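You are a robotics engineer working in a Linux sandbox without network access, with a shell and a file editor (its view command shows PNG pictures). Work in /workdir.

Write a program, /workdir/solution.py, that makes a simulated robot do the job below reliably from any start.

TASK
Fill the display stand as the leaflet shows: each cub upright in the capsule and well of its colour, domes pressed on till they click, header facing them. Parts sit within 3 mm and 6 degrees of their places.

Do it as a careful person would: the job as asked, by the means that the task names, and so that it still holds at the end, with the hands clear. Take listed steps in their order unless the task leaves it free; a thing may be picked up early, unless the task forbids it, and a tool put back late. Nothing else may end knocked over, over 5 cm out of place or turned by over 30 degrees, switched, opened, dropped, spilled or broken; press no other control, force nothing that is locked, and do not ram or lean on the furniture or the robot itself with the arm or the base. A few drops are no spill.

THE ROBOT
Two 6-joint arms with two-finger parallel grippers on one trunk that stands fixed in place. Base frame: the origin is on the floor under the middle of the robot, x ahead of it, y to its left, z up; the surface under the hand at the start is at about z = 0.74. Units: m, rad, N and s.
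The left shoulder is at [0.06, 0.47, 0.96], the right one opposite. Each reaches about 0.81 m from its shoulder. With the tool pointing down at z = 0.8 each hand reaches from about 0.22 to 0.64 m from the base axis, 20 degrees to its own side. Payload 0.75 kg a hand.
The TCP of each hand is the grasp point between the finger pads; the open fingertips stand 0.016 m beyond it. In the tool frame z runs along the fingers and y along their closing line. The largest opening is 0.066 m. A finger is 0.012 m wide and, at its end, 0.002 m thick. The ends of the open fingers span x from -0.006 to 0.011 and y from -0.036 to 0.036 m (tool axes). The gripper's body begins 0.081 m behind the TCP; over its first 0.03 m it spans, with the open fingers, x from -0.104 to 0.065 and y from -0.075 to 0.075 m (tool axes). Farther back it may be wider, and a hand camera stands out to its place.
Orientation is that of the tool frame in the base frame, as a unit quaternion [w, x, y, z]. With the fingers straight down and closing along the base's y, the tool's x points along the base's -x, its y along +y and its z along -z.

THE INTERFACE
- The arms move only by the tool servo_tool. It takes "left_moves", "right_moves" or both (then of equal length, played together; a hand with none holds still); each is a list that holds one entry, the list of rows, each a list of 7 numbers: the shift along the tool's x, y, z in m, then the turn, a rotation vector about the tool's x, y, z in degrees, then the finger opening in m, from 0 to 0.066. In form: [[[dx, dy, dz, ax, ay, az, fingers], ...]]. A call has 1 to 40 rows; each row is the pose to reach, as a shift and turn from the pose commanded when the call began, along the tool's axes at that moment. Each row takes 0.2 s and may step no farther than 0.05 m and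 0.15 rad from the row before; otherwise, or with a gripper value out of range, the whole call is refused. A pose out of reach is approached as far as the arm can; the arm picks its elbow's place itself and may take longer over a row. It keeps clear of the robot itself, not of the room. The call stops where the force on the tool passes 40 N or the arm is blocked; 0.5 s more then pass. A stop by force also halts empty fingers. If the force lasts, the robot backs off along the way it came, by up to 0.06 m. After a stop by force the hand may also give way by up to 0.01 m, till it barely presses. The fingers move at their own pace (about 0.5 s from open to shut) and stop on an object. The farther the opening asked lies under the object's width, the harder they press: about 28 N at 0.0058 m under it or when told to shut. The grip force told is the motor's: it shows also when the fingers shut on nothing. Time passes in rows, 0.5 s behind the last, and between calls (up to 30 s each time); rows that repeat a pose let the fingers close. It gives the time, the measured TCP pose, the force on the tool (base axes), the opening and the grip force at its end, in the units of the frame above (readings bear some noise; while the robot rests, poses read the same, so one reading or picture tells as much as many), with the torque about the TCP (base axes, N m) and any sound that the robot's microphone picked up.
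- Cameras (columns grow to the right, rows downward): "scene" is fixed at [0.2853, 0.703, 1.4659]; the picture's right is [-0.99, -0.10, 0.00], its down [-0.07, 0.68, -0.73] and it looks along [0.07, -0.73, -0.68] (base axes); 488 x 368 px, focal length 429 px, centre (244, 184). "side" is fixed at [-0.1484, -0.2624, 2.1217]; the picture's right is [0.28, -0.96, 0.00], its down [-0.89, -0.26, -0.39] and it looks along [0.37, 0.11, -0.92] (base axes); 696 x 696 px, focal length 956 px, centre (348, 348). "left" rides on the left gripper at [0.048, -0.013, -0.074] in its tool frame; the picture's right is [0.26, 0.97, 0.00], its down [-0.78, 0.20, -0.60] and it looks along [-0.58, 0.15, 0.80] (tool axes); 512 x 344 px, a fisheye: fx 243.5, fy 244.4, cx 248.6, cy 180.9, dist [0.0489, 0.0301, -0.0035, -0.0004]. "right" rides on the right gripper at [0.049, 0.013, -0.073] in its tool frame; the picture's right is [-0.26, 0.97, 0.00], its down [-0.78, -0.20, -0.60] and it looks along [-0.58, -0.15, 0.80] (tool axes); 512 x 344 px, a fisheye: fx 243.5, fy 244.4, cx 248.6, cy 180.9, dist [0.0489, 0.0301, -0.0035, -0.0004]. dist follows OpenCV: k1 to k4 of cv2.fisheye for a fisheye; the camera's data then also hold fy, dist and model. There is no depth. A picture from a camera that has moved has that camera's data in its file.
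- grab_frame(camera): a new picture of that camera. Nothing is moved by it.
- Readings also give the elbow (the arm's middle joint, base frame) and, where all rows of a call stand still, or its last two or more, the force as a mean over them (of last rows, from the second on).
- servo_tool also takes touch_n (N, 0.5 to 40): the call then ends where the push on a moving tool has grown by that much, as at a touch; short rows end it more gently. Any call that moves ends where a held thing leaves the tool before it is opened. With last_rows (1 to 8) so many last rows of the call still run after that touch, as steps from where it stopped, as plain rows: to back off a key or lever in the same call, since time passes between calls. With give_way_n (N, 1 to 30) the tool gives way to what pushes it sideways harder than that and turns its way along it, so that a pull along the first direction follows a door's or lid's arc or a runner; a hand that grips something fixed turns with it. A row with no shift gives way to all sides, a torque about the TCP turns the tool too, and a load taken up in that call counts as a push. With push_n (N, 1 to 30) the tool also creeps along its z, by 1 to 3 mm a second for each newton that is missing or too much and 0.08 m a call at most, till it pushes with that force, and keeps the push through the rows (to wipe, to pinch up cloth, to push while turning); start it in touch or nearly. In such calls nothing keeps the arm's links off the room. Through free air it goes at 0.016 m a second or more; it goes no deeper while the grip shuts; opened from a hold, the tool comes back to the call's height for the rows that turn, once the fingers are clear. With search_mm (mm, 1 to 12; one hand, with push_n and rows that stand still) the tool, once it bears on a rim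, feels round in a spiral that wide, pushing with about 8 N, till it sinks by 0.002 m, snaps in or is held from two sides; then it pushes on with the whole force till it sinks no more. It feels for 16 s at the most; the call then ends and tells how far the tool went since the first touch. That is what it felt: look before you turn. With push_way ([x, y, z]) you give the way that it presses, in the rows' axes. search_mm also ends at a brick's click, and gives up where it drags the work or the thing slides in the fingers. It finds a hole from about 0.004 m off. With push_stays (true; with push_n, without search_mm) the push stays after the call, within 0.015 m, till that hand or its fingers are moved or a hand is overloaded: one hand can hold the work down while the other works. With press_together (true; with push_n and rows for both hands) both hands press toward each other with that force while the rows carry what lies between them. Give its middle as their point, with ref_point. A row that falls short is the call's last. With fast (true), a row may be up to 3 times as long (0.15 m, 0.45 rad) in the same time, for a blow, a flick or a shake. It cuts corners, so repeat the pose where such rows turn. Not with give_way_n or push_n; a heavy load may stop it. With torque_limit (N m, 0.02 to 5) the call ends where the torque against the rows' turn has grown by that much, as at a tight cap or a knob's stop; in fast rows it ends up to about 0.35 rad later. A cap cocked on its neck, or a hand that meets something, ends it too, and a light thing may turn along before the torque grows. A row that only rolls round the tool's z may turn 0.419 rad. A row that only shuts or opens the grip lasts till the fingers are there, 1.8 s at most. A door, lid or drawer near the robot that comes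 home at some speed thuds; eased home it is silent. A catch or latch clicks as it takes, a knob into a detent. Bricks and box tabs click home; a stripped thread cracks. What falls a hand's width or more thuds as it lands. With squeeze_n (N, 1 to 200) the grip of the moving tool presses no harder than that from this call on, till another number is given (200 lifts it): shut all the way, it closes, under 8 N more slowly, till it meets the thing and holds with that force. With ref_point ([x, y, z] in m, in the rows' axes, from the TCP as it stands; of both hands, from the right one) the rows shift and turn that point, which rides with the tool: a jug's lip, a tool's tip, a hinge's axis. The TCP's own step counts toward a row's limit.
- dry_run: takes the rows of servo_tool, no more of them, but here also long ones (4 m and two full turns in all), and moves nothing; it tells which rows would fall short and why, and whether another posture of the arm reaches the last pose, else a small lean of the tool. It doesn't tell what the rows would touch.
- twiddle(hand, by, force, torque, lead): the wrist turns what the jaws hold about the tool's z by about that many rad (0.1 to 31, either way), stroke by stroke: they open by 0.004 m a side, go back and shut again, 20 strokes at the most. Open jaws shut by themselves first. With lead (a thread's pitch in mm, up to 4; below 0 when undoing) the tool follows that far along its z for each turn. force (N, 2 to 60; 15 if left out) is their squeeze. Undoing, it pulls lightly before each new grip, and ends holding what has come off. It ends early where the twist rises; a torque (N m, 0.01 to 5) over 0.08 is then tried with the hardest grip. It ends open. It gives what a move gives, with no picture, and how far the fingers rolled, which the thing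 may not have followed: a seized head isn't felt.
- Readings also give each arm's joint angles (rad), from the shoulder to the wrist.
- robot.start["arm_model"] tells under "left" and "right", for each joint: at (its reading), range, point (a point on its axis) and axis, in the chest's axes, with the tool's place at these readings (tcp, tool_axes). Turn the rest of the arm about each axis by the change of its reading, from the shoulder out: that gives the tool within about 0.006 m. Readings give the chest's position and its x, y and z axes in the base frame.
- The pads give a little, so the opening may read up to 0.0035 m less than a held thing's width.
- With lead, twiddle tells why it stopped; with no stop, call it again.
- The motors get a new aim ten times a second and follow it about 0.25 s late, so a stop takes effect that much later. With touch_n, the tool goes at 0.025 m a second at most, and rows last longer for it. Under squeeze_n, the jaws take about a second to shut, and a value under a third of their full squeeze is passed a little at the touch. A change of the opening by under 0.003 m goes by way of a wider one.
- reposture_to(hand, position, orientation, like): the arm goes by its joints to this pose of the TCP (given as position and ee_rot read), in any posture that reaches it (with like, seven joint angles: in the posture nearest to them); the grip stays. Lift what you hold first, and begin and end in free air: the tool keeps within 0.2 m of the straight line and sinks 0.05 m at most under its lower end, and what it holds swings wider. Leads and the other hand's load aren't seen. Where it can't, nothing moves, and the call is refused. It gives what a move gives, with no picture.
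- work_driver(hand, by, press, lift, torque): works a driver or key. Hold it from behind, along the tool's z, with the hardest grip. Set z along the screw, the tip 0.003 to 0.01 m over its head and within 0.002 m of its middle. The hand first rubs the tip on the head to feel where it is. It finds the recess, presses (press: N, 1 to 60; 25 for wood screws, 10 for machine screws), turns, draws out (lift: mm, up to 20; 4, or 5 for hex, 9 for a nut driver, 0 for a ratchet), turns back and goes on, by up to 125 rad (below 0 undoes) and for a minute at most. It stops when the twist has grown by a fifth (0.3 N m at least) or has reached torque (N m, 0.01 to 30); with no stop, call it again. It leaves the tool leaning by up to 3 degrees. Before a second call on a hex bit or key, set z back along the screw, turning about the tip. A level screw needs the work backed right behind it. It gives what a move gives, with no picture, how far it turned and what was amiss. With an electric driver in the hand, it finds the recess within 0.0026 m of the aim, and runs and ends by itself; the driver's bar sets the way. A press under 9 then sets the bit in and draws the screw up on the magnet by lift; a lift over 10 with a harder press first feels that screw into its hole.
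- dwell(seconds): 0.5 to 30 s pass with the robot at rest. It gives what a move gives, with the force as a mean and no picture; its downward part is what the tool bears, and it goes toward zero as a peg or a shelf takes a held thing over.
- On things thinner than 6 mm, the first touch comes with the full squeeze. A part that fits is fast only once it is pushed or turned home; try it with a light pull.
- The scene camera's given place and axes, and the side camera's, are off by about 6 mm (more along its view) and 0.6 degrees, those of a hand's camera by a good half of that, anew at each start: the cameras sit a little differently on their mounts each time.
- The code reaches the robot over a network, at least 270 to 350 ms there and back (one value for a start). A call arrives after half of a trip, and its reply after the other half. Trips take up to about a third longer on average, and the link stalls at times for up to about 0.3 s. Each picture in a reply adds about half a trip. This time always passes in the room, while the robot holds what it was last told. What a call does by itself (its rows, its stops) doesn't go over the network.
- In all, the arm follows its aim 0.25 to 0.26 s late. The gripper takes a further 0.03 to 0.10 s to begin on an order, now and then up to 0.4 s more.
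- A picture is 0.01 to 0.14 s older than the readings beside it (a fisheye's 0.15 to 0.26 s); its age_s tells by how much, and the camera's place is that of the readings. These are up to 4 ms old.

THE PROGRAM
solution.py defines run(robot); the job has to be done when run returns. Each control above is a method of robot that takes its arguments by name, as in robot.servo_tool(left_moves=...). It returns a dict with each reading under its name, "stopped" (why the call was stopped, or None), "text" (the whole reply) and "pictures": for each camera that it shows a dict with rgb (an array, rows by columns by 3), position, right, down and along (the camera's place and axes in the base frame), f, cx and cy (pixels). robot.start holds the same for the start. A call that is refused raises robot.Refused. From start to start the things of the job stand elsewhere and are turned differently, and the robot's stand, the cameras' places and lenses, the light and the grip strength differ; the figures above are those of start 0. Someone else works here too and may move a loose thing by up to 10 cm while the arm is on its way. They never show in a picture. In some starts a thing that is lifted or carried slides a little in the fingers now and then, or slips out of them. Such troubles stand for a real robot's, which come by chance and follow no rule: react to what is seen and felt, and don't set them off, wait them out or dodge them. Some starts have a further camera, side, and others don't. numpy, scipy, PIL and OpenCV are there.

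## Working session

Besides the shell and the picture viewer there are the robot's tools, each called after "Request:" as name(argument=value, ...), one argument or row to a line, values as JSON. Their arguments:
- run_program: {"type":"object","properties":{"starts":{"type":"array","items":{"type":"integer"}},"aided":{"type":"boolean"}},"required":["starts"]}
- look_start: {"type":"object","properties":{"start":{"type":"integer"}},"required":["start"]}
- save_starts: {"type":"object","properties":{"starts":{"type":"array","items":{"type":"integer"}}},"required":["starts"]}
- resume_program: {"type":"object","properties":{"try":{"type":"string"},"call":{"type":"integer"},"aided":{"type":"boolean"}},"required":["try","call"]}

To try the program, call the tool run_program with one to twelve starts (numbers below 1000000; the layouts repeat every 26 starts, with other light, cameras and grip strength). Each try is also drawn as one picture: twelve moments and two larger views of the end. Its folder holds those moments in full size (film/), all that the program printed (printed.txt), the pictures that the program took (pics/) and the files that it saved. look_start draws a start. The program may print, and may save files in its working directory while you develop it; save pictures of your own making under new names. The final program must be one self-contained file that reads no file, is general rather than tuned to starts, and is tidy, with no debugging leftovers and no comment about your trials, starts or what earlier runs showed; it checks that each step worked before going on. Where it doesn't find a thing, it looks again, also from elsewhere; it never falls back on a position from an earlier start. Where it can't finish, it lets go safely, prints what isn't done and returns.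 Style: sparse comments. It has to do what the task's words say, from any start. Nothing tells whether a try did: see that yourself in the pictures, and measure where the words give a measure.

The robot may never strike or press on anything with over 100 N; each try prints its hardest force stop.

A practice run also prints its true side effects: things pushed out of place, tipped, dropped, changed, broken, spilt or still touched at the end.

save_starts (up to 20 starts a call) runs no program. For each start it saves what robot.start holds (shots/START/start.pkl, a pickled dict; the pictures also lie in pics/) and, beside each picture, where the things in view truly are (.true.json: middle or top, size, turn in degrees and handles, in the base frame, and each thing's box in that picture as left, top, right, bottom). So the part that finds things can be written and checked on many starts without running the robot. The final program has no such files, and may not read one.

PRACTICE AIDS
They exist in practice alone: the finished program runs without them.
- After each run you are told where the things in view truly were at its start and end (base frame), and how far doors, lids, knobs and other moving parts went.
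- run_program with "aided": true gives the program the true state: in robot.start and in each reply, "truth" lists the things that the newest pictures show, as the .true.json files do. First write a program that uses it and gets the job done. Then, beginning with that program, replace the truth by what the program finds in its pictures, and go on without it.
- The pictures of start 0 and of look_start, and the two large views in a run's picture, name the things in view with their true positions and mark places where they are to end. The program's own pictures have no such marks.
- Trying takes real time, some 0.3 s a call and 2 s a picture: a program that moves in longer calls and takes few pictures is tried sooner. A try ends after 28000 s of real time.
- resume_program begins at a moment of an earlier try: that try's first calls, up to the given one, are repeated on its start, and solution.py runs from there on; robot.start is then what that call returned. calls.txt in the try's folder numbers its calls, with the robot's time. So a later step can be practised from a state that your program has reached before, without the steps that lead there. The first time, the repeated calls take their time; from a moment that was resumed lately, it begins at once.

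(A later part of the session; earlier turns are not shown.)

```bash
cd /workdir && cat src/e_shapes.py src/f_find.py; cat exp/hooks.py exp/e11.py
```

```text
# ---------------------------------------------------------------- the parts
# Each part's frame lies under its middle, with z up and the display's front towards -y.

PITCH = 0.068
INSERT = np.array([0.102, 0.027, 0.014])
STAND = 0.001 * np.array([[(-110, -44.4, 0), (110, 44.4, 8)], [(-107.7, -43.8, 8), (107.7, 21.2, 13)],
                          [(-106.7, 29, 8), (-90, 43, 38)], [(90, 29, 8), (106.7, 43, 38)]])
CUP = lathe([(0.0247 * np.sqrt(1 - ((z - 0.02) / 0.022) ** 2), z) for z in np.linspace(0, 0.0183, 12)] + [(0.0204, 0.0233)])
DOME = lathe([(0.025, 0)] + [(0.025 * np.cos(a), 0.005 + 0.025 * np.sin(a)) for a in np.linspace(0, np.pi / 2, 16)])
CARD = np.array([0.1, 0.0015, 0.11])
HEAD = np.array([0, 0, 0.0229])
FLOWER = np.array([0, 0, 0.0344])
# Head, snout, ears, arms and feet, then the body, then the flower: centre and radii.
CUB = 0.001 * np.array(
    [(0, 0, 22.9, 12.1, 10, 10.7), (0, -9.7, 20, 3.8, 1.8, 2.6)]
    + [(s * x, *rest) for s in (-1, 1) for x, *rest in
       ((10.1, 0, 28.7, 2.5, 1.9, 3), (8, -0.8, 9.1, 2.1, 2.2, 2.5), (4.5, -5.3, 2.3, 2.5, 2.6, 2.1))]
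    + [(0, 0, 6, 6.3, 5.8, 7), (0, 0, 34.4, 4, 4, 2.2)]
    + [(-3.4 * y, 3.4 * x, 34.4, 2.9, 2.9, 2.2) for x, y, _ in around(5)])
# A colour fades into shade this far inside the true outline.
FADING = {"pink": 0.0, "blue": 0.00045, "yellow": 0.00045}


def well(colour):
    return np.array([(COLOURS.index(colour) - 1) * PITCH, 0, 0])


def stand_edges(eye):
    return [box_outline("no red", STAND, eye, 0.005, 8), box_outline("green", STAND, eye, 0.015, 5)]


def insert_edges(eye):
    x, y, z = INSERT
    edges = []
    for colour in COLOURS:
        edges += [circle(colour, well(colour) + z * UP, 0.0244, 40, "ridge"),
                  circle(colour, well(colour) + 0.006 * UP, 0.0127, 20)]
    for s in (-1, 1):
        edges += [straight("light", (-x, s * y, z), (x, s * y, z), (0, s, 0), 30, 0.03),
                  straight("light", (s * x, -y, z), (s * x, y, z), (s, 0, 0), 10)]
    return joined(edges)


def cup_edges(colour, eye, seated):
    """In its well, a cup's outline is lost in the well's ring of the same colour."""
    lip = [circle("dark", 0.0237 * UP, 0.0196, 48), circle("light", 0.0233 * UP, 0.02045, 48, "ridge")]
    return lip if seated else lip + [outline(colour, CUP, eye, 60)]


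def cub_edges(colour, eye):
    names = np.array([colour] * 8 + [""] + ["purple"] * 6)
    return lumps_outline(names, CUB[:, :3], CUB[:, 3:] - FADING[colour] * (names == colour)[:, None], eye)


def dome_edges(eye):
    return [outline("glass", 0.975 * DOME, eye, 90)]


def card_edges(eye):
    x, y, z = CARD
    return [box_outline("no blue", np.array([[(-x, -y, 0), (x, y, z)]]), eye, 0.004, 1, "step")]


def rim(x, y):
    return [(s * (x - 6), 0, 6, y, 0, 16) for s in (-1, 1)] + [(0, s * (y - 6), x, 6, 0, 16) for s in (-1, 1)]


# Upright blocks that enclose each kind of thing: x, y, half length, half width, rounding and top, in mm.
BLOCKS = {
    "stand": [(0, 0, 110, 44.4, 0, 8), (0, -11.3, 107.7, 32.5, 0, 13), (-98.4, 36, 8.4, 7, 0, 38),
              (98.4, 36, 8.4, 7, 0, 38)],
    "insert": [(0, 0, 102, 27, 0, 14)],
    "cup": [(0, 0, 0, 0, 24.5, 23)],
    "cub": [(0, 0, 0, 0, 12.5, 37)],
    "dome": [(0, 0, 0, 0, 25, 15), (0, 0, 0, 0, 22, 23), (0, 0, 0, 0, 16, 30)],
    "card": [(0, 0, 100, 2, 0, 110)],
    "holder": [(0, 0, 60, 26, 0, 24)],
    "leaflet": [(0, 0, 215, 100 - 16 * k, 0, 45 * (k + 1)) for k in range(6)],
    "cup tray": rim(100, 135),
    "cub tray": rim(95, 55),
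}
ROUND = ("cup", "dome")
CLOUDS = {"cup": CUP, "dome": DOME,
          "cub": (CUB[:, None, :3] + CUB[:, None, 3:] * unit(np.array(list(np.ndindex(3, 3, 3))) - 1.0)).reshape(-1, 3)}


class Thing:
    def __init__(self, kind, colour="", T=None):
        self.kind, self.colour, self.T = kind, colour, T
        self.sizes = 0.001 * np.array(BLOCKS[kind])
        self.in_hand, self.mounted, self.clicked, self.absent = None, False, False, []

    def __str__(self):
        return f"{self.colour} {self.kind}".strip()

    def edges(self, eye):
        if self.kind == "cup":
            return cup_edges(self.colour, eye, self.mounted)
        if self.kind == "cub":
            return cub_edges(self.colour, eye)
        return {"stand": stand_edges, "insert": insert_edges, "dome": dome_edges, "card": card_edges}[self.kind](eye)

    @property
    def height(self):
        return self.sizes[:, 5].max()

    @property
    def reach(self):
        """How far the thing extends from its upright axis."""
        return (norm(np.abs(self.sizes[:, :2]) + self.sizes[:, 2:4], axis=1) + self.sizes[:, 4]).max()

    def middle(self, T=None):
        return apply(self.T if T is None else T, self.height / 2 * UP)

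    def blocks(self, T=None):
        """Rows of x, y, yaw, half length, half width, rounding, bottom and top."""
        T = self.T if T is None else T
        if tilt_of(T) > 25 * DEG and self.kind in CLOUDS:
            x, y, z = self.middle(T)
            return np.array([(x, y, 0, 0, 0, max(self.reach, self.height / 2), z - self.reach, z + self.reach)])
        rows = []
        for x, y, length, width, rounding, top in self.sizes:
            x, y, z = apply(T, (x, y, top / 2))
            rows.append((x, y, yaw_of(T), length, width, rounding, z - top / 2, z + top / 2))
        return np.array(rows)

    def footprint(self):
        half = (np.abs(self.sizes[:, :2]) + self.sizes[:, 2:4]).max(0)
        return np.array([(*self.middle()[:2], yaw_of(self.T), *half, self.sizes[0, 4], TABLE, TABLE + self.height)])

    def resting(self, rot, floor):
        """The thing with other axes, its middle over the same spot and its lowest point on the floor."""
        T = pose(self.middle() - rot[:, 2] * self.height / 2, rot)
        return shifted(T, (floor - apply(T, CLOUDS.get(self.kind, [0 * UP]))[:, 2].min()) * UP)

    def underside(self):
        if self.kind in CLOUDS:
            return np.r_[self.reach * around(12), self.reach * around(12) + self.height * UP]
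        length, width = self.sizes[0, 2:4]
        return np.array(list(itertools.product(np.linspace(-length, length, 15), (-width, 0, width), [0])))


# ---------------------------------------------------------------- finding things

CELL, MARGIN = 0.003, 90
CELLS = np.stack(np.meshgrid(np.arange(0.14, 0.9, CELL), np.arange(-0.66, 0.72, CELL), indexing="ij"), -1)


def spot(image, z, inner, outer, contrast, x=0):
    """Tests that an image laid out at height z is stronger at an inner point than at an outer one, all in mm."""
    return [(image, z, contrast, inner * way + (x, 0), outer * way + (x, 0)) for way in around(12)[:, :2]]


def border(image, z, half, inner, outer, contrast):
    """The same tests along a rectangle's sides, at two distances outside it."""
    tests = []
    for axis, side in itertools.product((0, 1), (-1, 1)):
        out, along = side * np.eye(2)[axis], np.eye(2)[1 - axis]
        for s in np.linspace(-1, 1, 6) * (half[1 - axis] - 24):
            tests.append((image, z, contrast, *(s * along + (half[axis] + d) * out for d in (inner, outer))))
    return tests


def strip(image, z, half, inner, outer, contrast):
    """The same tests across a line along x, and past its ends."""
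    return ([(image, z, contrast, (x, inner), (x, outer)) for x in np.linspace(8 - half, half - 8, 12)]
            + [(image, z, contrast, (s * (half - d), inner), (s * (half + d), inner)) for s in (-1, 1) for d in (6, 12, 20)])


def patterns(thing):
    """The ways in which a thing shows from above: tests, the turns to try them at, its pose among them, and a weight."""
    colour = thing.colour
    tests, turns = {
        "stand": (border("green", 10, (110, 44), -12, 12, 0.8), range(0, 180, 4)),
        "insert": ([test for k, name in enumerate(COLOURS) for test in spot(name, 8, 3, 42, 0.25, 68 * (k - 1))]
                   + border("light", 14, (102, 27), -6, 12, 0.15), range(0, 360, 5)),
        "cup": (spot(colour, 16, 18, 33, 0.7), [0]),
        "cub": (spot(colour, 24, 6, 21, 0.7) + spot("purple", 34, 0, 15, 0.5), [0]),
        "dome": (spot("glass", 16, 16, 33, 0.06), [0]),
        "cup tray": (border("dark", 6, (100, 135), -18, 12, 0.25) + border("light", 14, (100, 135), -5, -15, 0.15)
                     + border("dark", 6, (100, 135), 0, 12, 0.15), range(0, 180, 2)),
        "cub tray": (border("light", 4, (95, 55), -24, -9, 0.25) + border("light", 8, (95, 55), 12, 0, 0.15),
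                     range(0, 180, 3)),
        "card": (strip("green", 28, 100, 0, -21, 0.7) + strip("yellow", 100, 100, 0, 24, 0.5)
                 + strip("dark", 16, 60, -12, -39, 0.3), range(-180, 1, 2)),
        "leaflet": (strip("light", 2, 210, -87, -102, 0.06) + strip("glass", 2, 210, -87, -105, -0.05), range(-130, -49)),
    }[thing.kind]
    ways = [(tests, turns, pose(0.006 * UP * (thing.kind == "card")), 1)]
    if thing.kind == "cub":
        ways.append((spot(colour, 14, 4, 24, 0.7) + spot("purple", 16, 0, 15, 0.5, 12), range(0, 360, 30),
                     pose((-HEAD[2], 0, 0.011), ry(90 * DEG)), 0.75))
    return ways


class Chart:
    """The table from above, as the mean of several pictures laid out at a given height."""

    def __init__(self, views):
        self.views = views

    @functools.lru_cache(1)
    def layout(self, z):
        points, laid = np.dstack([CELLS, np.full(CELLS.shape[:2], TABLE + z / 1000)]), []
        for view in self.views:
            uv, far = view.project(points), norm(points - view.pose[:3, 3], axis=-1)
            laid.append((uv.astype(np.float32), (view.clear(uv) * (0.3 / np.maximum(far, 0.3)) ** 4).astype(np.float32)))
        return laid

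    @functools.lru_cache(16)
    def level(self, name, z):
        total, weights = 0, 1e-9
        for view, (uv, weight) in zip(self.views, self.layout(z)):
            image = np.minimum(4 * view.image(name), 1) if name in HUES else view.image(name)
            total, weights = total + weight * sample(image, uv), weights + weight
        usual = np.median((total / weights)[weights > 0.02])
        level = cv2.GaussianBlur((total + 0.005 * usual) / (weights + 0.005), (0, 0), 0.7)
        return np.pad(level.astype(np.float32), MARGIN, "edge")

    def scores(self, tests, yaw):
        total = 0
        for name, z, contrast, *points in tests:
            inner, outer = (self.level(name, z)[i:, j:][:CELLS.shape[0], :CELLS.shape[1]] for i, j in
                            MARGIN + np.round(points @ rz(-yaw)[:2, :2] / 1000 / CELL).astype(int))
            total += np.clip((inner - outer) / contrast, -1, 1)
        return total / len(tests)

    def match(self, thing, allowed):
        """The score and pose of a thing's best match in the allowed cells."""
        found = []
        for tests, turns, T, weight in patterns(thing):
            scores = np.array([self.scores(tests, yaw * DEG) for yaw in turns])
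            best = np.where(allowed, cv2.GaussianBlur(scores.max(0), (0, 0), 1), -1)
            i, j = np.unravel_index(best.argmax(), best.shape)
            found.append((weight * best[i, j], flat(*CELLS[i, j], turns[scores[:, i, j].argmax()] * DEG) @ T))
        return max(found, key=lambda item: item[0])


def in_view(view, thing):
    """The share of a thing that lies in a picture, clear of the fingers."""
    return view.clear(view.project(apply(thing.T, thing.underside()))).mean()


def sight(view, shape, T, span=0.036, reaches=(7, 5, 3, 2)):
    """Fits a large shape to a picture whose own place is in doubt."""
    T = search(view, shape, turned(T, np.array([-110, 0, 110]) * span), span)[0]
    return fit([view], [shape], [T], [prior((50, 50, 20), (6, 6, 12))], reaches)[0]


def calibrate(arms, views, landmarks):
    """Sets the joint offsets so that the landmarks lie still on the table in all pictures."""
    def residuals(x, scale):
        for arm, offset in zip(arms, x[:12].reshape(2, 6)):
            arm.offset = offset
        for thing, T, move in zip(landmarks, first, x[12:].reshape(-1, 3)):
            thing.T = T @ flat(*move, 0)
        return np.concatenate([softened(misses(view.lens, inv(view.pose) @ thing.T, t), scale) / np.sqrt(len(t[0]) / 10)
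                               for view, thing, t in sightings] + [x[:12] / 0.03, x[12:]])

    for span, reaches in ((0.036, (7, 5, 3, 2)), (0.009, (3, 2))):
        sightings, first = [], [thing.T for thing in landmarks]
        for view, thing in itertools.product(views, landmarks):
            if in_view(view, thing) > 0.5:
                _, share, traced = sight(view, thing.edges, thing.T, span, reaches)
                if share > 0.5 and len(traced[0]) > 80:
                    sightings.append((view, thing, traced))
        x = np.r_[arms[0].offset, arms[1].offset, np.zeros(3 * len(landmarks))]
        for scale in (30, 1):
            x = x + solve(lambda d: residuals(x + d, scale), len(x), 30)
        residuals(x, 1)
    return sightings


import pickle,time,traceback,sys
LOG=[]
class Spy:
    def __init__(s,robot): s.robot=robot; s.Refused=robot.Refused; s.start=robot.start; s.n=0; s.truth=robot.start.get('truth'); s.t=0
    def __getattr__(s,name):
        def call(**k):
            o=getattr(s.robot,name)(**k); s.n+=1; s.t=o.get('time',s.t)
            if o.get('truth'): s.truth=o['truth']
            who=[f.name for f in traceback.extract_stack()[:-1] if f.name not in('send','nudge','<lambda>','look','run','<module>')][-3:]
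            if name=='grab_frame': s.pic=o
            else:
                extra=[l for l in o['text'].split('\n') if not l.startswith(('time','left_','right_','chest'))]
                LOG.append(dict(k='call',n=s.n,name=name,who=who,opt={a:b for a,b in k.items() if 'moves' not in a},o={a:b for a,b in o.items() if a not in('pictures','truth')}))
            return o
        return call
def _state(job): return [(t.kind,t.colour,None if t.T is None else t.T.copy(),t.mounted) for t in job.scene.things]
_look=Job.look
def look(self,arm):
    v=_look(self,arm); o=self.robot.pic
    LOG.append(dict(k='pic',n=self.robot.n,h=arm.side,cam=arm.side,q=arm.motor,off=arm.offset.copy(),tag=[f.name for f in traceback.extract_stack()[:-1] if f.name not in('<lambda>',)][-1],pic=o['pictures'][arm.side],g=arm.gap,truth=o.get('truth'),state=_state(self),held=self.scene.things.index(arm.held) if arm.held else None))
    v.n=self.robot.n
    return v
Job.look=look
_measure=Scene.measure
def measure(self,things,views,*a,**k):
    T0=things[0].T.copy(); r=_measure(self,things,views,*a,**k)
    LOG.append(dict(k='fit',n=getattr(views,"n",0),who=traceback.extract_stack()[-2].name,what=str(things[0]),i=self.things.index(things[0]),T0=T0,T=r[0],share=r[1],rest=r[2:]))
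    return r
Scene.measure=measure
_steer=Arm.steer
def steer(self,goal,*a,**k):
    r=_steer(self,goal,*a,**k); d,w=self.miss(goal)
    LOG.append(dict(k='steer',n=self.robot.n,h=self.side,d=d,w=w,ok=r,gap=self.gap,who=traceback.extract_stack()[-2].name))
    return r
Arm.steer=steer
np.set_printoptions(precision=1,suppress=True)
def note(*a): LOG.append(dict(k='note',text=' '.join(map(str,a))))
_print=print
def print(*a): note(*a); _print(*a)
def logged(main,robot):
    LOG.append(dict(k='start',start=robot.start)); t0=time.process_time(); spy=Spy(robot)
    try: main(spy)
    except Exception: print('\n'.join(l for l in traceback.format_exc().split('\n') if not l.startswith('    '))[-400:])
    finally:
        _print('calls',spy.n,'cpu %.0f'%(time.process_time()-t0),'t',spy.t,'MB',__import__('resource').getrusage(0).ru_maxrss//1024); pickle.dump(LOG,open('log.pkl','wb'))
_send=Arm.send
def send(self,*a,**k):
    before=self.motor; r=_send(self,*a,**k)
    LOG.append(dict(k='send',n=self.robot.n,h=self.side,c=self.ik(self.command),q=self.motor,q0=before,ok=r,who=[f.name for f in traceback.extract_stack()[:-1]][-3:]))
    return r
Arm.send=send
_sad=Scene.see_against_display
def sad(self,thing,views,w):
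    r=_sad(self,thing,views,w)
    for v in views:
        for t in (self.stand,thing):
            LOG.append(dict(k='fit',n=v.n,who='joint',what=str(t)+' J',i=self.things.index(t),T0=t.T,T=inv(v.correction)@t.T,share=float(r),rest=()))
    return r
Scene.see_against_display=sad
_run=run
def run(robot): logged(_run,robot)
```

```bash
cd /workdir && export OMP_NUM_THREADS=1 && ls runs | tail -12 && python tools/sum.py 028 v 2>&1 | head -150
```

```text
027_start20
027_start22
027_start23
027_start25
027_start8
027_start9
028_start0
028_start20
028_start22
028_start25
028_start7
028_start9
== 028_start0
   78 insert 0.2 0.4 1.1 -0. q | true 0.8 0.0 t0 y0
   106 pink cup 0.1 -0.9 1.9 -0. q | true 1.8 0.5 t0
   133 blue cup 0.1 -0.1 0.9 0. q | true 0.5 0.5 t0
   162 yellow cup 0.1 0.4 0.7 -0. q | true 0.4 -0.5 t0
   211 pink cub 0.3 0.1 1. 2.6 q | true 1.5 -0.5 t0 y2
   294 blue cub 0.3 0.8 2.1 -11.8 q | true 1.5 -0.5 t0 y-11
   294 the blue cub does not sit right
   329 blue cub 0.5 -0.5 0.9 1.4 q | true 0.8 -0.5 t0 y2
   346 the left arm was stopped on its way
   355 the left arm was stopped on its way
   364 the left arm was stopped on its way
   374 the left arm was stopped on its way
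   383 the left arm was stopped on its way
   392 the left arm was stopped on its way
   402 the left arm was stopped on its way
   411 the left arm was stopped on its way
   411 the yellow cub could not be put in place
   412 not done: yellow cub, pink dome, blue dome, yellow dome, card
== 028_start20
   73 insert 0.5 -0.5 0.7 0. q | true 0.2 0.0 t0 y0
   112 pink cup 0.1 -1.1 0.9 -0. q | true 0.8 -0.5 t0
   152 blue cup 0.4 -0.3 0.8 0. q | true 1.0 -0.5 t0
   182 yellow cup 0.3 -0.5 0.7 -0. q | true 1.4 -0.5 t0
   233 pink cub 0.7 -0.5 0.7 -2.8 q | true 1.9 -0.5 t0 y-1
   262 blue cub 0.8 -0.2 1.2 0.2 q | true 1.3 -0.5 t0 y0
   311 yellow cub 0.6 1. 3. 1. q | true 1.9 -0.5 t0 y0
   349 capsule pink dome [ 0.9 -0.4 2. -8. ]
   352 capsule pink dome [ 1. -0. 2.5 -0.2]
   356 pink dome 0.9 0.1 2.4 0.5 q | true 0.2 -0.5 t0
   392 capsule blue dome [ 0.4 1.8 3.1 -0.7]
   396 blue dome 0.7 2.3 1.2 -0.8 q | true 1.0 -0.5 t0
   422 capsule yellow dome [ 1.2 2. 0.6 -0.3]
   426 yellow dome 0.5 1.2 1.6 -1.4 q | true 0.8 -0.5 t0
   434 the card is not in the left hand
   455 the card is not in the right hand
   474 the card is not in the right hand
   494 the card is not in the right hand
   512 the card is not in the right hand
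   531 the card is not in the right hand
   550 the card is not in the right hand
   569 the card is not in the right hand
   569 the card could not be put in place
   579 not done: card
== 028_start22
   96 insert 0.6 -0.4 0.1 0. q | true 1.1 0.0 t0 y0
   136 pink cup 0.2 -0.2 1.8 -0. q | true 1.2 0.5 t0
   168 blue cup 0.3 -0.1 1.4 0. q | true 0.1 -0.5 t0
   219 yellow cup 0.2 -0. 0.9 0. q | true 1.0 0.5 t0
   262 pink cub 0.3 -0.4 1.4 -4.4 q | true 2.4 -0.5 t0 y-4
   308 blue cub 0.9 0.9 0.5 -3.6 q | true 1.5 -0.5 t0 y-4
   317 on.py", line 1906, in logged
  File "solution.py", line 1854, in run
  File "solution.py", line 1828, in mount
  File "solution.py", line 1811, in fetch
  File "solution.py", line 1604, in approach
  File "solution.py", line 1532, in search_for
  File "solution.py", line 1262, in find
  File "soluti
== 028_start25
   88 insert 0.3 -0.4 1.2 0. q | true 0.9 0.0 t0 y0
   127 pink cup 0.2 0.2 0.6 0. q | true 0.6 0.5 t0
   168 blue cup 0.3 -0.4 1. 0. q | true 1.2 -0.5 t0
   195 yellow cup 0.3 -0.4 1. 0. q | true 0.8 -0.5 t0
   226 pink cub 0. q | true 1.7 43.5 t3 y-2
   226 the pink cub does not sit right
   234 on.py", line 1906, in logged
  File "solution.py", line 1854, in run
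  File "solution.py", line 1828, in mount
  File "solution.py", line 1811, in fetch
  File "solution.py", line 1604, in approach
  File "solution.py", line 1532, in search_for
  File "solution.py", line 1262, in find
  File "soluti
== 028_start7
   74 insert 0.6 -0.4 1.1 -0.3 q | true 0.8 0.0 t0 y0
   107 pink cup 0.5 -0. 1.3 0. q | true 1.0 -0.5 t0
   133 blue cup 0.2 -0.3 0.2 -0. q | true 0.8 -0.5 t0
   159 yellow cup 0.3 -0.5 1.4 0. q | true 1.6 -0.5 t0
   194 pink cub 0.3 0.7 0.4 1. q | true 2.0 -0.5 t0 y0
   258 blue cub 1.3 1.2 1.2 -0.7 q | true 2.0 -0.5 t0 y0
   311 yellow cub 0.3 0.9 1.8 -1.8 q | true 2.9 -0.5 t0 y0
   336 capsule pink dome [ 0.2 0.5 3. -0. ]
   340 pink dome 0.3 0.3 3.4 0.5 q | true 1.5 -0.5 t0
   362 capsule blue dome [ 1.8 -1.7 3.4 -1.6]
   366 blue dome 0.3 1.7 1.8 -1.6 q | true 2.2 -0.5 t0
   401 capsule yellow dome [ 0.9 2.8 0.5 -0. ]
   405 yellow dome 0.7 1.9 2. -1. q | true 1.6 -0.5 t0
   460 card 2.1 -0.7 0.9 0.1 q | true 0.4 0.0 t2 y0
   462 done
== 028_start9
   91 insert 0.3 -0.5 0.7 0.1 q | true 0.6 0.0 t0 y0
   119 pink cup 0.2 -0.3 3. -0. q | true 0.7 -0.5 t0
   151 blue cup 0.2 -0.2 1.1 0. q | true 0.4 -0.5 t0
   186 yellow cup 0.1 -0.5 1.9 0. q | true 0.4 -0.5 t0
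   240 pink cub 0.3 0.5 0.5 -3. q | true 0.6 -0.5 t0 y-3
   313 blue cub 0.2 1. 1.6 -2.4 q | true 1.8 -0.5 t0 y-2
   375 yellow cub 1.4 1.5 1.4 -0.5 q | true 1.2 -0.5 t0 y0
   403 capsule pink dome [0.4 0. 2.4 0.8]
   407 pink dome 0.8 -0.1 0.9 -0.9 q | true 1.6 -0.5 t0
   439 capsule blue dome [ 0.4 2.8 1.9 -2.2]
   443 blue dome 0.5 2.7 2.3 -1.9 q | true 0.3 -0.5 t0
   472 capsule yellow dome [ 1. 2.8 2.7 -0.4]
   476 yellow dome 1. 1.8 0.5 -1. q | true 1.2 -0.5 t0
   575 card 0.7 -1.5 0.3 -0.1 q | true 0.3 0.0 t0 y0
   577 done
```

```bash
cd /workdir && for f in lib story flow calls cards zoom ims sum; do echo "## $f"; cat tools/$f.py; done; cat tools/mk.sh
```

```text
## lib
import glob,sys,pickle
sys.path.insert(0,'/workdir/tools')
for _f in sorted(glob.glob('/workdir/src/*.py')): exec(compile(open(_f).read(),_f,'exec'))
from lg import load,pics,grid
from truth import truth,start
np.set_printoptions(precision=3,suppress=True,linewidth=200)
class Fake:
    def __init__(s,st): s.start=st
def tT(t,z=None): return flat(t['centre'][0],t['centre'][1],np.radians(t['yaw']),t['foot_top_z'][0] if z is None else z)
def views(run,tags=None):
    i=int(run.split('start')[1]); st=start(i); arms={}; out=[]
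    for s in('left','right'):
        A=arms[s]=Arm(Fake(st),s); A.v0=View(st['pictures'][s],A); find_mount(A,[A.v0])
    for e in pics(run,tags):
        A=arms[e['h']]; A.motor=A.ik(camera_pose(e['pic'])@inv(A.given_mount)); A.gap=e['g']; v=View(e['pic'],A,A.v0.white); v.tag=e['tag']; v.truth=e['truth']; v.raw=e['pic']['rgb']; out.append(v)
    return arms,out
def show(v,sc=2):
    return cv2.resize(np.clip(v.rgb*170,0,255).astype(np.uint8),None,fx=sc,fy=sc,interpolation=cv2.INTER_CUBIC)
def dots(im,uv,sc=2,col=(255,0,0),r=1):
    for u in np.reshape(uv,(-1,2)):
        if np.abs(u).max()<5000: cv2.circle(im,tuple(np.round((u+.5)*sc-.5).astype(int).tolist()),r,col,-1)
def tr(i,name): return [t for t in truth(i) if t['name']==name][0]
def calib_truth(run,arms,V,name='well insert',shape=None,sel=None):
    shape=shape or insert_edges
    i=int(run.split('start')[1]); T0=tT(tr(i,name)); S=[]
    for v in V:
        if sel and v.tag not in sel: continue
        if not v.clear(v.project(apply(T0,np.array([[-.07,0,0],[0,0,0],[.07,0,0]])))).sum()>=2: continue
        T=search([v],shape,T0,0.03,0.002,np.radians([-4,0,4])); T,q,t=fit([v],shape,T,[.05,.05,.02,.1,.1,.2],(6,4,3,2))
        if q>0.6 and len(t[0][0])>120: S.append((v,t[0]))
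    for A in arms.values():
        mine=[s for s in S if s[0].arm is A]
        if not mine: continue
        def f(x,sc):
            A.offset=x[:6]; return np.concatenate([softened(misses(v.lens,inv(v.pose)@T0@flat(*x[6:],0),t),sc)/np.sqrt(len(t[0])/10) for v,t in mine]+[x[:6]/.04,x[6:]/[.0003,.0003,.005]])
        x=np.zeros(9)
        for sc in(30,1): x=x+solve(lambda d:f(x+d,sc),9,30)
        f(x,1); print(run,A.side,len(mine),np.degrees(x[:6]),x[6:]*1000,np.round([np.median(abs(misses(v.lens,inv(v.pose)@T0@flat(*x[6:],0),t))) for v,t in mine],1))
def ortho(v,T,xr,yr,res,ax=(0,1),c=0):
    a,b=np.meshgrid(np.arange(xr[0],xr[1],res),np.arange(yr[1],yr[0],-res)); P=np.full(a.shape+(3,),float(c)); P[...,ax[0]]=a; P[...,ax[1]]=b
    return sample(v.rgb,v.project(apply(T,P)),cv2.INTER_CUBIC)
def views(run,tags=None):
    L=load(run); i=int(run.split('start')[1]); st=L[0]['start'] if L[0]['k']=='start' else start(i); arms={}; out=[]
    for s in('left','right'):
        A=arms[s]=Arm(Fake(st),s); A.v0=View(st['pictures'][s],A); find_mount(A,[A.v0])
    for e in L:
        if e['k']!='pic' or (tags and e['tag'] not in tags.split(',')): continue
        if e.get('cam') in('scene','side'): v=View(e['pic'])
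        else:
            A=arms[e['h']]; A.motor=A.ik(camera_pose(e['pic'])@inv(A.given_mount)); A.gap=e['g']; v=View(e['pic'],A,A.v0.white)
        v.tag=e['tag']; v.truth=e['truth']; v.raw=e['pic']['rgb']; out.append(v)
    return arms,out
SURV=['012_start0','012_start24']+['014_start%d'%i for i in(2,11,31,21,22,16)]
SURV+=['015_start18','016_start15']
def surveyed(run):
    """arms, survey views, calibrated from the truth (cached)"""
    import os
    arms,V=views(run,'survey,park'); i=int(run.split('start')[1]); f='/workdir/v/off_%s.pkl'%run
    if not os.path.exists(f):
        calibrate(list(arms.values()),V,[Thing('stand','',tT(tr(i,'display stand'))),Thing('insert','',tT(tr(i,'well insert')))]); pickle.dump([a.offset for a in arms.values()],open(f,'wb'))
    for a,o in zip(arms.values(),pickle.load(open(f,'rb'))): a.offset=o
    return list(arms.values()),V
def alltruth(run):
    """truth at the start, from the shots and the survey pictures"""
    i=int(run.split('start')[1]); seen={}
    for e in load(run):
        if e['k']=='pic' and e['tag'] not in('survey','park'): break
        for t in (e.get('truth') or (e['start'].get('truth',[]) if e['k']=='start' else [])): seen[t['name'],tuple(t['centre'])]=t
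    if i<40:
        for t in truth(i%26): seen.setdefault((t['name'],tuple(t['centre'])),t)
    out=[]
    for t in seen.values():
        if not any(o['name']==t['name'] and norm(np.subtract(o['centre'],t['centre']))<0.02 for o in out): out.append(t)
    return sorted(out,key=lambda t:t['name'])
## story
# story.py RUN from to "true name" index: at each picture, believed and true place of a thing, and the fits' shares
exec(open('/workdir/tools/lib.py').read())
L=load(sys.argv[1]); a,b=map(int,sys.argv[2:4]); F={}; i=int(sys.argv[5]); n=0; K=Scene().things[i]
for g in L:
    if g['k']=='fit': F.setdefault(g['n'],[]).append(g)
get=lambda e,n:([t for t in e['truth'] or [] if t['name']==n]+[None])[0]
for e in L:
    n=e.get('n',n)
    if not a<=n<=b: continue
    if e['k']=='pic' and e['tag']!='survey':
        s=e['state'][i][2]; t=get(e,sys.argv[4])
        print(e['n'],e['h'][0],e['tag'],'-' if s is None else '%.0f %.0f %.0f y%.0f'%(*K.middle(s)*1000,yaw_of(s)/DEG),'|',t and '%.0f %.0f %.0f y%.0f t%.0f'%(*np.array(t['centre'])*1000,t['yaw'],t['tilt']),' '.join('%s:%.2f'%(g['what'].split()[-1][:3] if g['who']!='joint' else 'J',g['share']) for g in F.get(e['n'],[]))[:70])
    if e['k']=='note': print(e['text'])
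## flow
# flow.py RUN from to: who made the calls, run-length coded
exec(open('/workdir/tools/lib.py').read())
L=load(sys.argv[1]); a,b=map(int,sys.argv[2:4]); out=[]; n=0
for e in L:
    n=e.get('n',n)
    if not a<=n<=b: continue
    w=None
    if e['k']=='send': w=e['h'][0]+':'+[x for x in e['who'] if x not in('steer','settle','descend','unload','follow','grip','nudge','<lambda>')+()][-1] if any(x not in('steer','settle','descend','unload','follow','grip','nudge') for x in e['who']) else None
    if e['k']=='note': w='"'+e['text'][:50]+'"'
    if w and (not out or out[-1][1]!=w): out.append((n,w))
print(' '.join('%d %s'%o for o in out))
## calls
# calls.py RUN from to: the hand's pose at each call, relative to the first
exec(open('/workdir/tools/lib.py').read())
run=[r.split('/')[-1] for r in glob.glob('/workdir/runs/'+sys.argv[1]+'*')][0]; L=load(run); lo,hi=int(sys.argv[2]),int(sys.argv[3]); A={h:Arm(Fake(L[0]['start']),h) for h in('left','right')}; T0={}
f=lambda v:' '.join('%5.1f'%x for x in v)
for e in L:
    if not lo<=e.get('n',-1)<=hi: continue
    if e['k']=='call': o=e['o']
    if e['k']=='send':
        a=A[e['h']]; T=a.fk(e['q']); T0.setdefault(e['h'],T); d=apart(T,T0[e['h']]); c=apart(a.fk(e['c']),T)
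        print(e['n'],e['h'][0],e['who'][-1][:6].ljust(6),f(d[:3]*1000),'|',f(d[3:]/DEG),'| cmd',f(c[:3]*1000),'| gap %.1f'%(o[e['h']+'_finger_gap']*1000),'F',' '.join('%.0f'%x for x in o[e['h']+'_force']),o.get('heard') or '',(o.get('stopped') or '')[:40])
    if e['k']=='pic' and len(sys.argv)>4:
        print('   ',e['n'],' '.join('%s %.0f %.0f %.0f y%.0f t%d'%(t['name'][-4:],*np.array(t['centre'])*1000,t['yaw'],t['tilt']) for t in e['truth'] if any(t['name'].startswith(w) for w in sys.argv[4:]) and norm(np.subtract(t['centre'],A[e['h']].fk(e['q'])[:3,3]))<(0.2 if 'card' in t['name'] else .06)))
## cards
# cards.py RUN from to: the card against its place, true and believed: along, across at both ends, height at both ends (mm), lean
exec(open('/workdir/tools/lib.py').read())
L=load(sys.argv[1]); a,b=map(int,sys.argv[2:4]); S=Scene(); P=[e for e in L if e['k']=='pic' and a<=e['n']<=b and e['tag']=='see_both']
get=lambda e,n:([t for t in e['truth'] or [] if t['name']==n]+[None])[0]
J={}
for g in L:
    if g['k']=='fit' and g['who']=='joint': J.setdefault(g['n'],{})[g['i']]=g
sends=[e for e in L if e['k']=='send']
for e in P:
    if e['held'] is None or e['n'] not in J: continue
    j=J[e['n']]; E=inv(j[0]['T']@S.place_of(S.card))@j[11]['T']; ends=apply(E,[(-.1,0,0),(.1,0,0)])*1000; c=apply(E,(0,0,.055))*1000
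    t,st=[get(e,n) or get([p for p in L if p['k']=='pic' and p['n']==e['n']+1][0],n) for n in('header card','display stand')]
    d=apply(inv(tT(st)@S.place_of(S.card)),np.array(t['centre']))*1000; w=[s for s in sends if s['n']<e['n']][-1]['who']
    print(e['n'],(['?']+[x for x in w if x not in('steer','settle','unload')])[-1][:7].ljust(7),'x %4.1f y %4.1f %4.1f z %4.1f %4.1f mid y %4.1f z %4.1f lean %4.1f'%(ends[:,0].mean(),*ends[:,1],*ends[:,2],c[1],c[2]-55,np.degrees(E[1,2])),'| true x %4.1f y %4.1f z %4.1f t%d y%d'%(d[0],d[1],d[2]-55,t['tilt'],t['yaw']-st['yaw']),'' if j[0]['share'] else 'FAIL')
## zoom
# zoom.py RUN n,n,.. name [half px] [scale] [cols]: crops round the true place of a thing
exec(open('/workdir/tools/lib.py').read())
run=[r.split('/')[-1] for r in glob.glob('/workdir/runs/'+sys.argv[1]+'*')][0]; L=load(run)
want=[]
for a in sys.argv[2].split(','):
    a=a.split('-'); want+=list(range(int(a[0]),int(a[-1])+1))
name=sys.argv[3]; h=int(sys.argv[4]) if len(sys.argv)>4 else 90; sc=float(sys.argv[5]) if len(sys.argv)>5 else 2; cols=int(sys.argv[6]) if len(sys.argv)>6 else 4
arms,V=views(run); P=[e for e in L if e['k']=='pic']; ims=[]; lab=[]
for e,v in zip(P,V):
    if e['n'] not in want: continue
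    v.arm.offset=e['off']
    ts=[t for t in e['truth'] if t['name'].startswith(name)]
    if not ts: continue
    t=min(ts,key=lambda t:norm(np.array(t['centre'])-v.arm.fk(v.motor)[:3,3]))
    c=v.project(np.array(t['centre']))
    im=cv2.getRectSubPix(np.clip(v.rgb*170,0,255).astype(np.uint8),(2*h,2*h),tuple(c.tolist()))
    im=cv2.resize(im,None,fx=sc,fy=sc,interpolation=cv2.INTER_CUBIC)
    if len(sys.argv)<8:
        G={}
        for g in L:
            if g['k']=='fit' and g['n']==e['n'] and g['share']>=G.get(g['i'],g)['share']: G[g['i']]=g
        for g in G.values():
            th=Thing(*e['state'][g['i']][:2],g['T']); th.mounted=e['state'][g['i']][3]
            for ed in th.edges(apply(inv(th.T),v.pose[:3,3])): dots(im,v.project(apply(th.T,ed.points))-c+h-.5,sc,r=1,col=(0,255,0) if th.kind!='cup' else (255,255,0))
    ims.append(im); lab.append('%d %s tilt %s'%(e['n'],e['tag'],t.get('tilt')))
grid(ims,cols,'/workdir/v/a.png',1,lab)
## ims
# ims.py RUN from to [scale] [cols]: pictures with fitted models drawn
exec(open('/workdir/tools/lib.py').read())
run=[r.split('/')[-1] for r in glob.glob('/workdir/runs/'+sys.argv[1]+'*')][0]; L=load(run)
want=set()
for a in sys.argv[2].split(','):
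    a=a.split('-'); want|=set(range(int(a[0]),int(a[-1])+1))
sc=float(sys.argv[3]) if len(sys.argv)>3 else 1; cols=int(sys.argv[4]) if len(sys.argv)>4 else 3; plain=len(sys.argv)>5
arms,V=views(run); P=[e for e in L if e['k']=='pic']; ims=[]; lab=[]
for e,v in zip(P,V):
    if e['n'] not in want: continue
    v.arm.offset=e['off']; im=show(v,sc)
    for g in L:
        if g['k']=='fit' and g['n']==e['n'] and not plain:
            t=Thing(*e['state'][g['i']][:2],g['T'])
            for ed in t.edges(apply(inv(t.T),v.pose[:3,3])): dots(im,v.project(apply(t.T,ed.points)),sc,r=1 if sc>1.2 else 0)
    ims.append(im); lab.append('%d %s'%(e['n'],e['tag']))
grid(ims,cols,'/workdir/v/a.png',1,lab)
## sum
# sum.py RUNPREFIX: a short account of each run: notes, and the true errors of the parts at the end
exec(open('/workdir/tools/lib.py').read())
for d in sorted(glob.glob('/workdir/runs/'+sys.argv[1]+'*')):
    run=d.split('/')[-1]; L=load(run); print('==',run); n=0; pics_=[e for e in L if e['k']=='pic']; last=None; line=''
    for e in L:
        n=e.get('n',n)
        if e['k']=='pic': last=e
        if e['k']=='call' and e['o'].get('stopped'): print('  ',n,'STOP',e['who'][-2:],e['o']['stopped'][:110])
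        if e['k']=='note':
            if e['text'].startswith('capsule'):
                if len(sys.argv)>2: print('  ',n,' '.join(e['text'].split()))
                continue
            if not e['text'].startswith('placed'): print('  ',n,e['text'][:300]); continue
            w=e['text'].split(); T=last['truth'] or []; st=[t for t in T if t['name']=='display stand']; s=''
            name=' '.join(w[1:w.index([x for x in w if x.startswith('[')][0])]); kind=name.split()[-1]; col=name.split()[0] if ' ' in name else ''
            if st:
                S=Scene(); G=tT(st[0])@S.place_of(Thing(kind,col) if col else getattr(S,kind)); c=Thing(kind).middle(G)
                ts=[t for t in T if t['name'].endswith(kind) and (kind=='dome' or t['name'].startswith(col))]
                if ts:
                    t=min(ts,key=lambda t:norm(t['centre']-c)); dd=(t['centre']-c)*1000
                    s='true %.1f %.1f t%d'%(norm(dd[:2]),dd[2],t['tilt'])+('' if kind in ROUND else ' y%d'%np.degrees(wrap(np.radians(t['yaw'])-yaw_of(G))))
            if len(sys.argv)>2: print('  ',n,' '.join(e['text'][7:].replace('[','').replace(']',' q').split()),'|',s)
#!/bin/bash
# mk.sh layouts: mock on two cores
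export OMP_NUM_THREADS=1; cd /workdir; a=(); b=(); k=0
for i in "$@"; do if ((k++%2)); then b+=($i); else a+=($i); fi; done
python3 tools/mock.py "${a[@]}" > v/o1.txt 2>&1 & python3 tools/mock.py "${b[@]}" > v/o2.txt 2>&1; wait; cat v/o1.txt v/o2.txt | grep -v '^done$' | uniq -c | cut -c6-260
```

```bash
cd /workdir && export OMP_NUM_THREADS=1 && python tools/calls.py 028_start25 205 227 "pink" 2>&1 | cut -c1-170; python tools/zoom.py 028_start25 212-226 "pink cub" 70 2 4
```

```text
205 l steer    0.0   0.0   0.0 |   0.0   0.0   0.0 | cmd   2.0  -2.5   5.3 | gap 24.8 F 0 -0 -6  
206 l steer   -0.8   0.9  31.8 |  -0.1   0.1  -0.3 | cmd   2.0  -2.1   4.7 | gap 24.8 F -1 -1 -5  
    207  cub 211 203 804 y-95 t1
208 l follow 134.6 -97.2  49.2 |  -0.9  -0.4   9.8 | cmd   0.6   1.6  -1.8 | gap 24.8 F -9 9 2  
    209  cub 346 103 821 y-85 t0
210 l steer  136.5 -93.4  28.3 |  -0.5   1.6  11.1 | cmd  -1.6   1.9  -2.9 | gap 24.8 F -4 3 2  
    211  cup 348 106 765 y16 t0  cub 348 107 801 y-84 t2
212 l steer  136.4 -93.7  16.4 |  -0.2   1.9  11.6 | cmd  -3.5  -2.1  -3.2 | gap 24.8 F -7 6 3  
    213  cup 348 106 765 y16 t0  cub 347 107 789 y-83 t3
214 l steer  136.1 -94.7   7.8 |  -0.3   1.9  11.6 | cmd  -3.4  -2.0  -2.0 | gap 24.8 F -6 6 3  
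215 l steer  136.5 -95.4   9.4 |  -0.3   2.0  11.4 | cmd  -0.8   0.7  -1.3 | gap 24.8 F -9 8 2  
    216  cup 348 106 765 y16 t0  cub 348 105 782 y-83 t3
217 l steer  136.6 -94.8   9.6 |  -0.2   2.1  11.3 | cmd  -0.5   1.5   2.3 | gap 24.8 F -0 -0 -1  
218 l steer  135.9 -94.1  10.2 |  -0.0   2.4  11.2 | cmd   0.3   0.5   3.2 | gap 24.8 F -2 0 -2  
    219  cup 348 106 765 y16 t0  cub 347 106 783 y-84 t3
220 l steer  134.4 -93.0  -0.3 |  -0.8   1.6  11.6 | cmd  -5.0   1.4  -5.1 | gap 23.3 F 6 -5 4  
    221  cup 347 106 765 y18 t0  cub 346 107 775 y-83 t0
222 l grip   134.2 -92.8  -0.2 |  -0.7   1.7  11.6 | cmd  -4.8   1.2  -5.2 | gap 23.6 F -3 4 4  
223 l grip   134.2 -93.5   1.0 |  -0.9   1.7  11.6 | cmd  -4.8   1.9  -6.4 | gap 27.2 F -0 0 2  
224 l steer  135.7 -94.6  13.5 |   0.2   2.6  11.5 | cmd   0.5  -1.9   8.3 | gap 28.6 F -3 1 -4  
225 l steer  134.1 -93.6  46.0 |  -0.7   2.0  11.2 | cmd  -1.7   1.0   8.3 | gap 28.5 F 10 -10 -5  
    226  cup 347 107 810 y17 t3  cub 347 107 820 y-87 t3
227 l follow 130.4 -99.5  50.3 |  -1.2  -0.2 -78.8 | cmd  -2.3  -1.4  -1.2 | gap 30.1 F -5 5 1  
```

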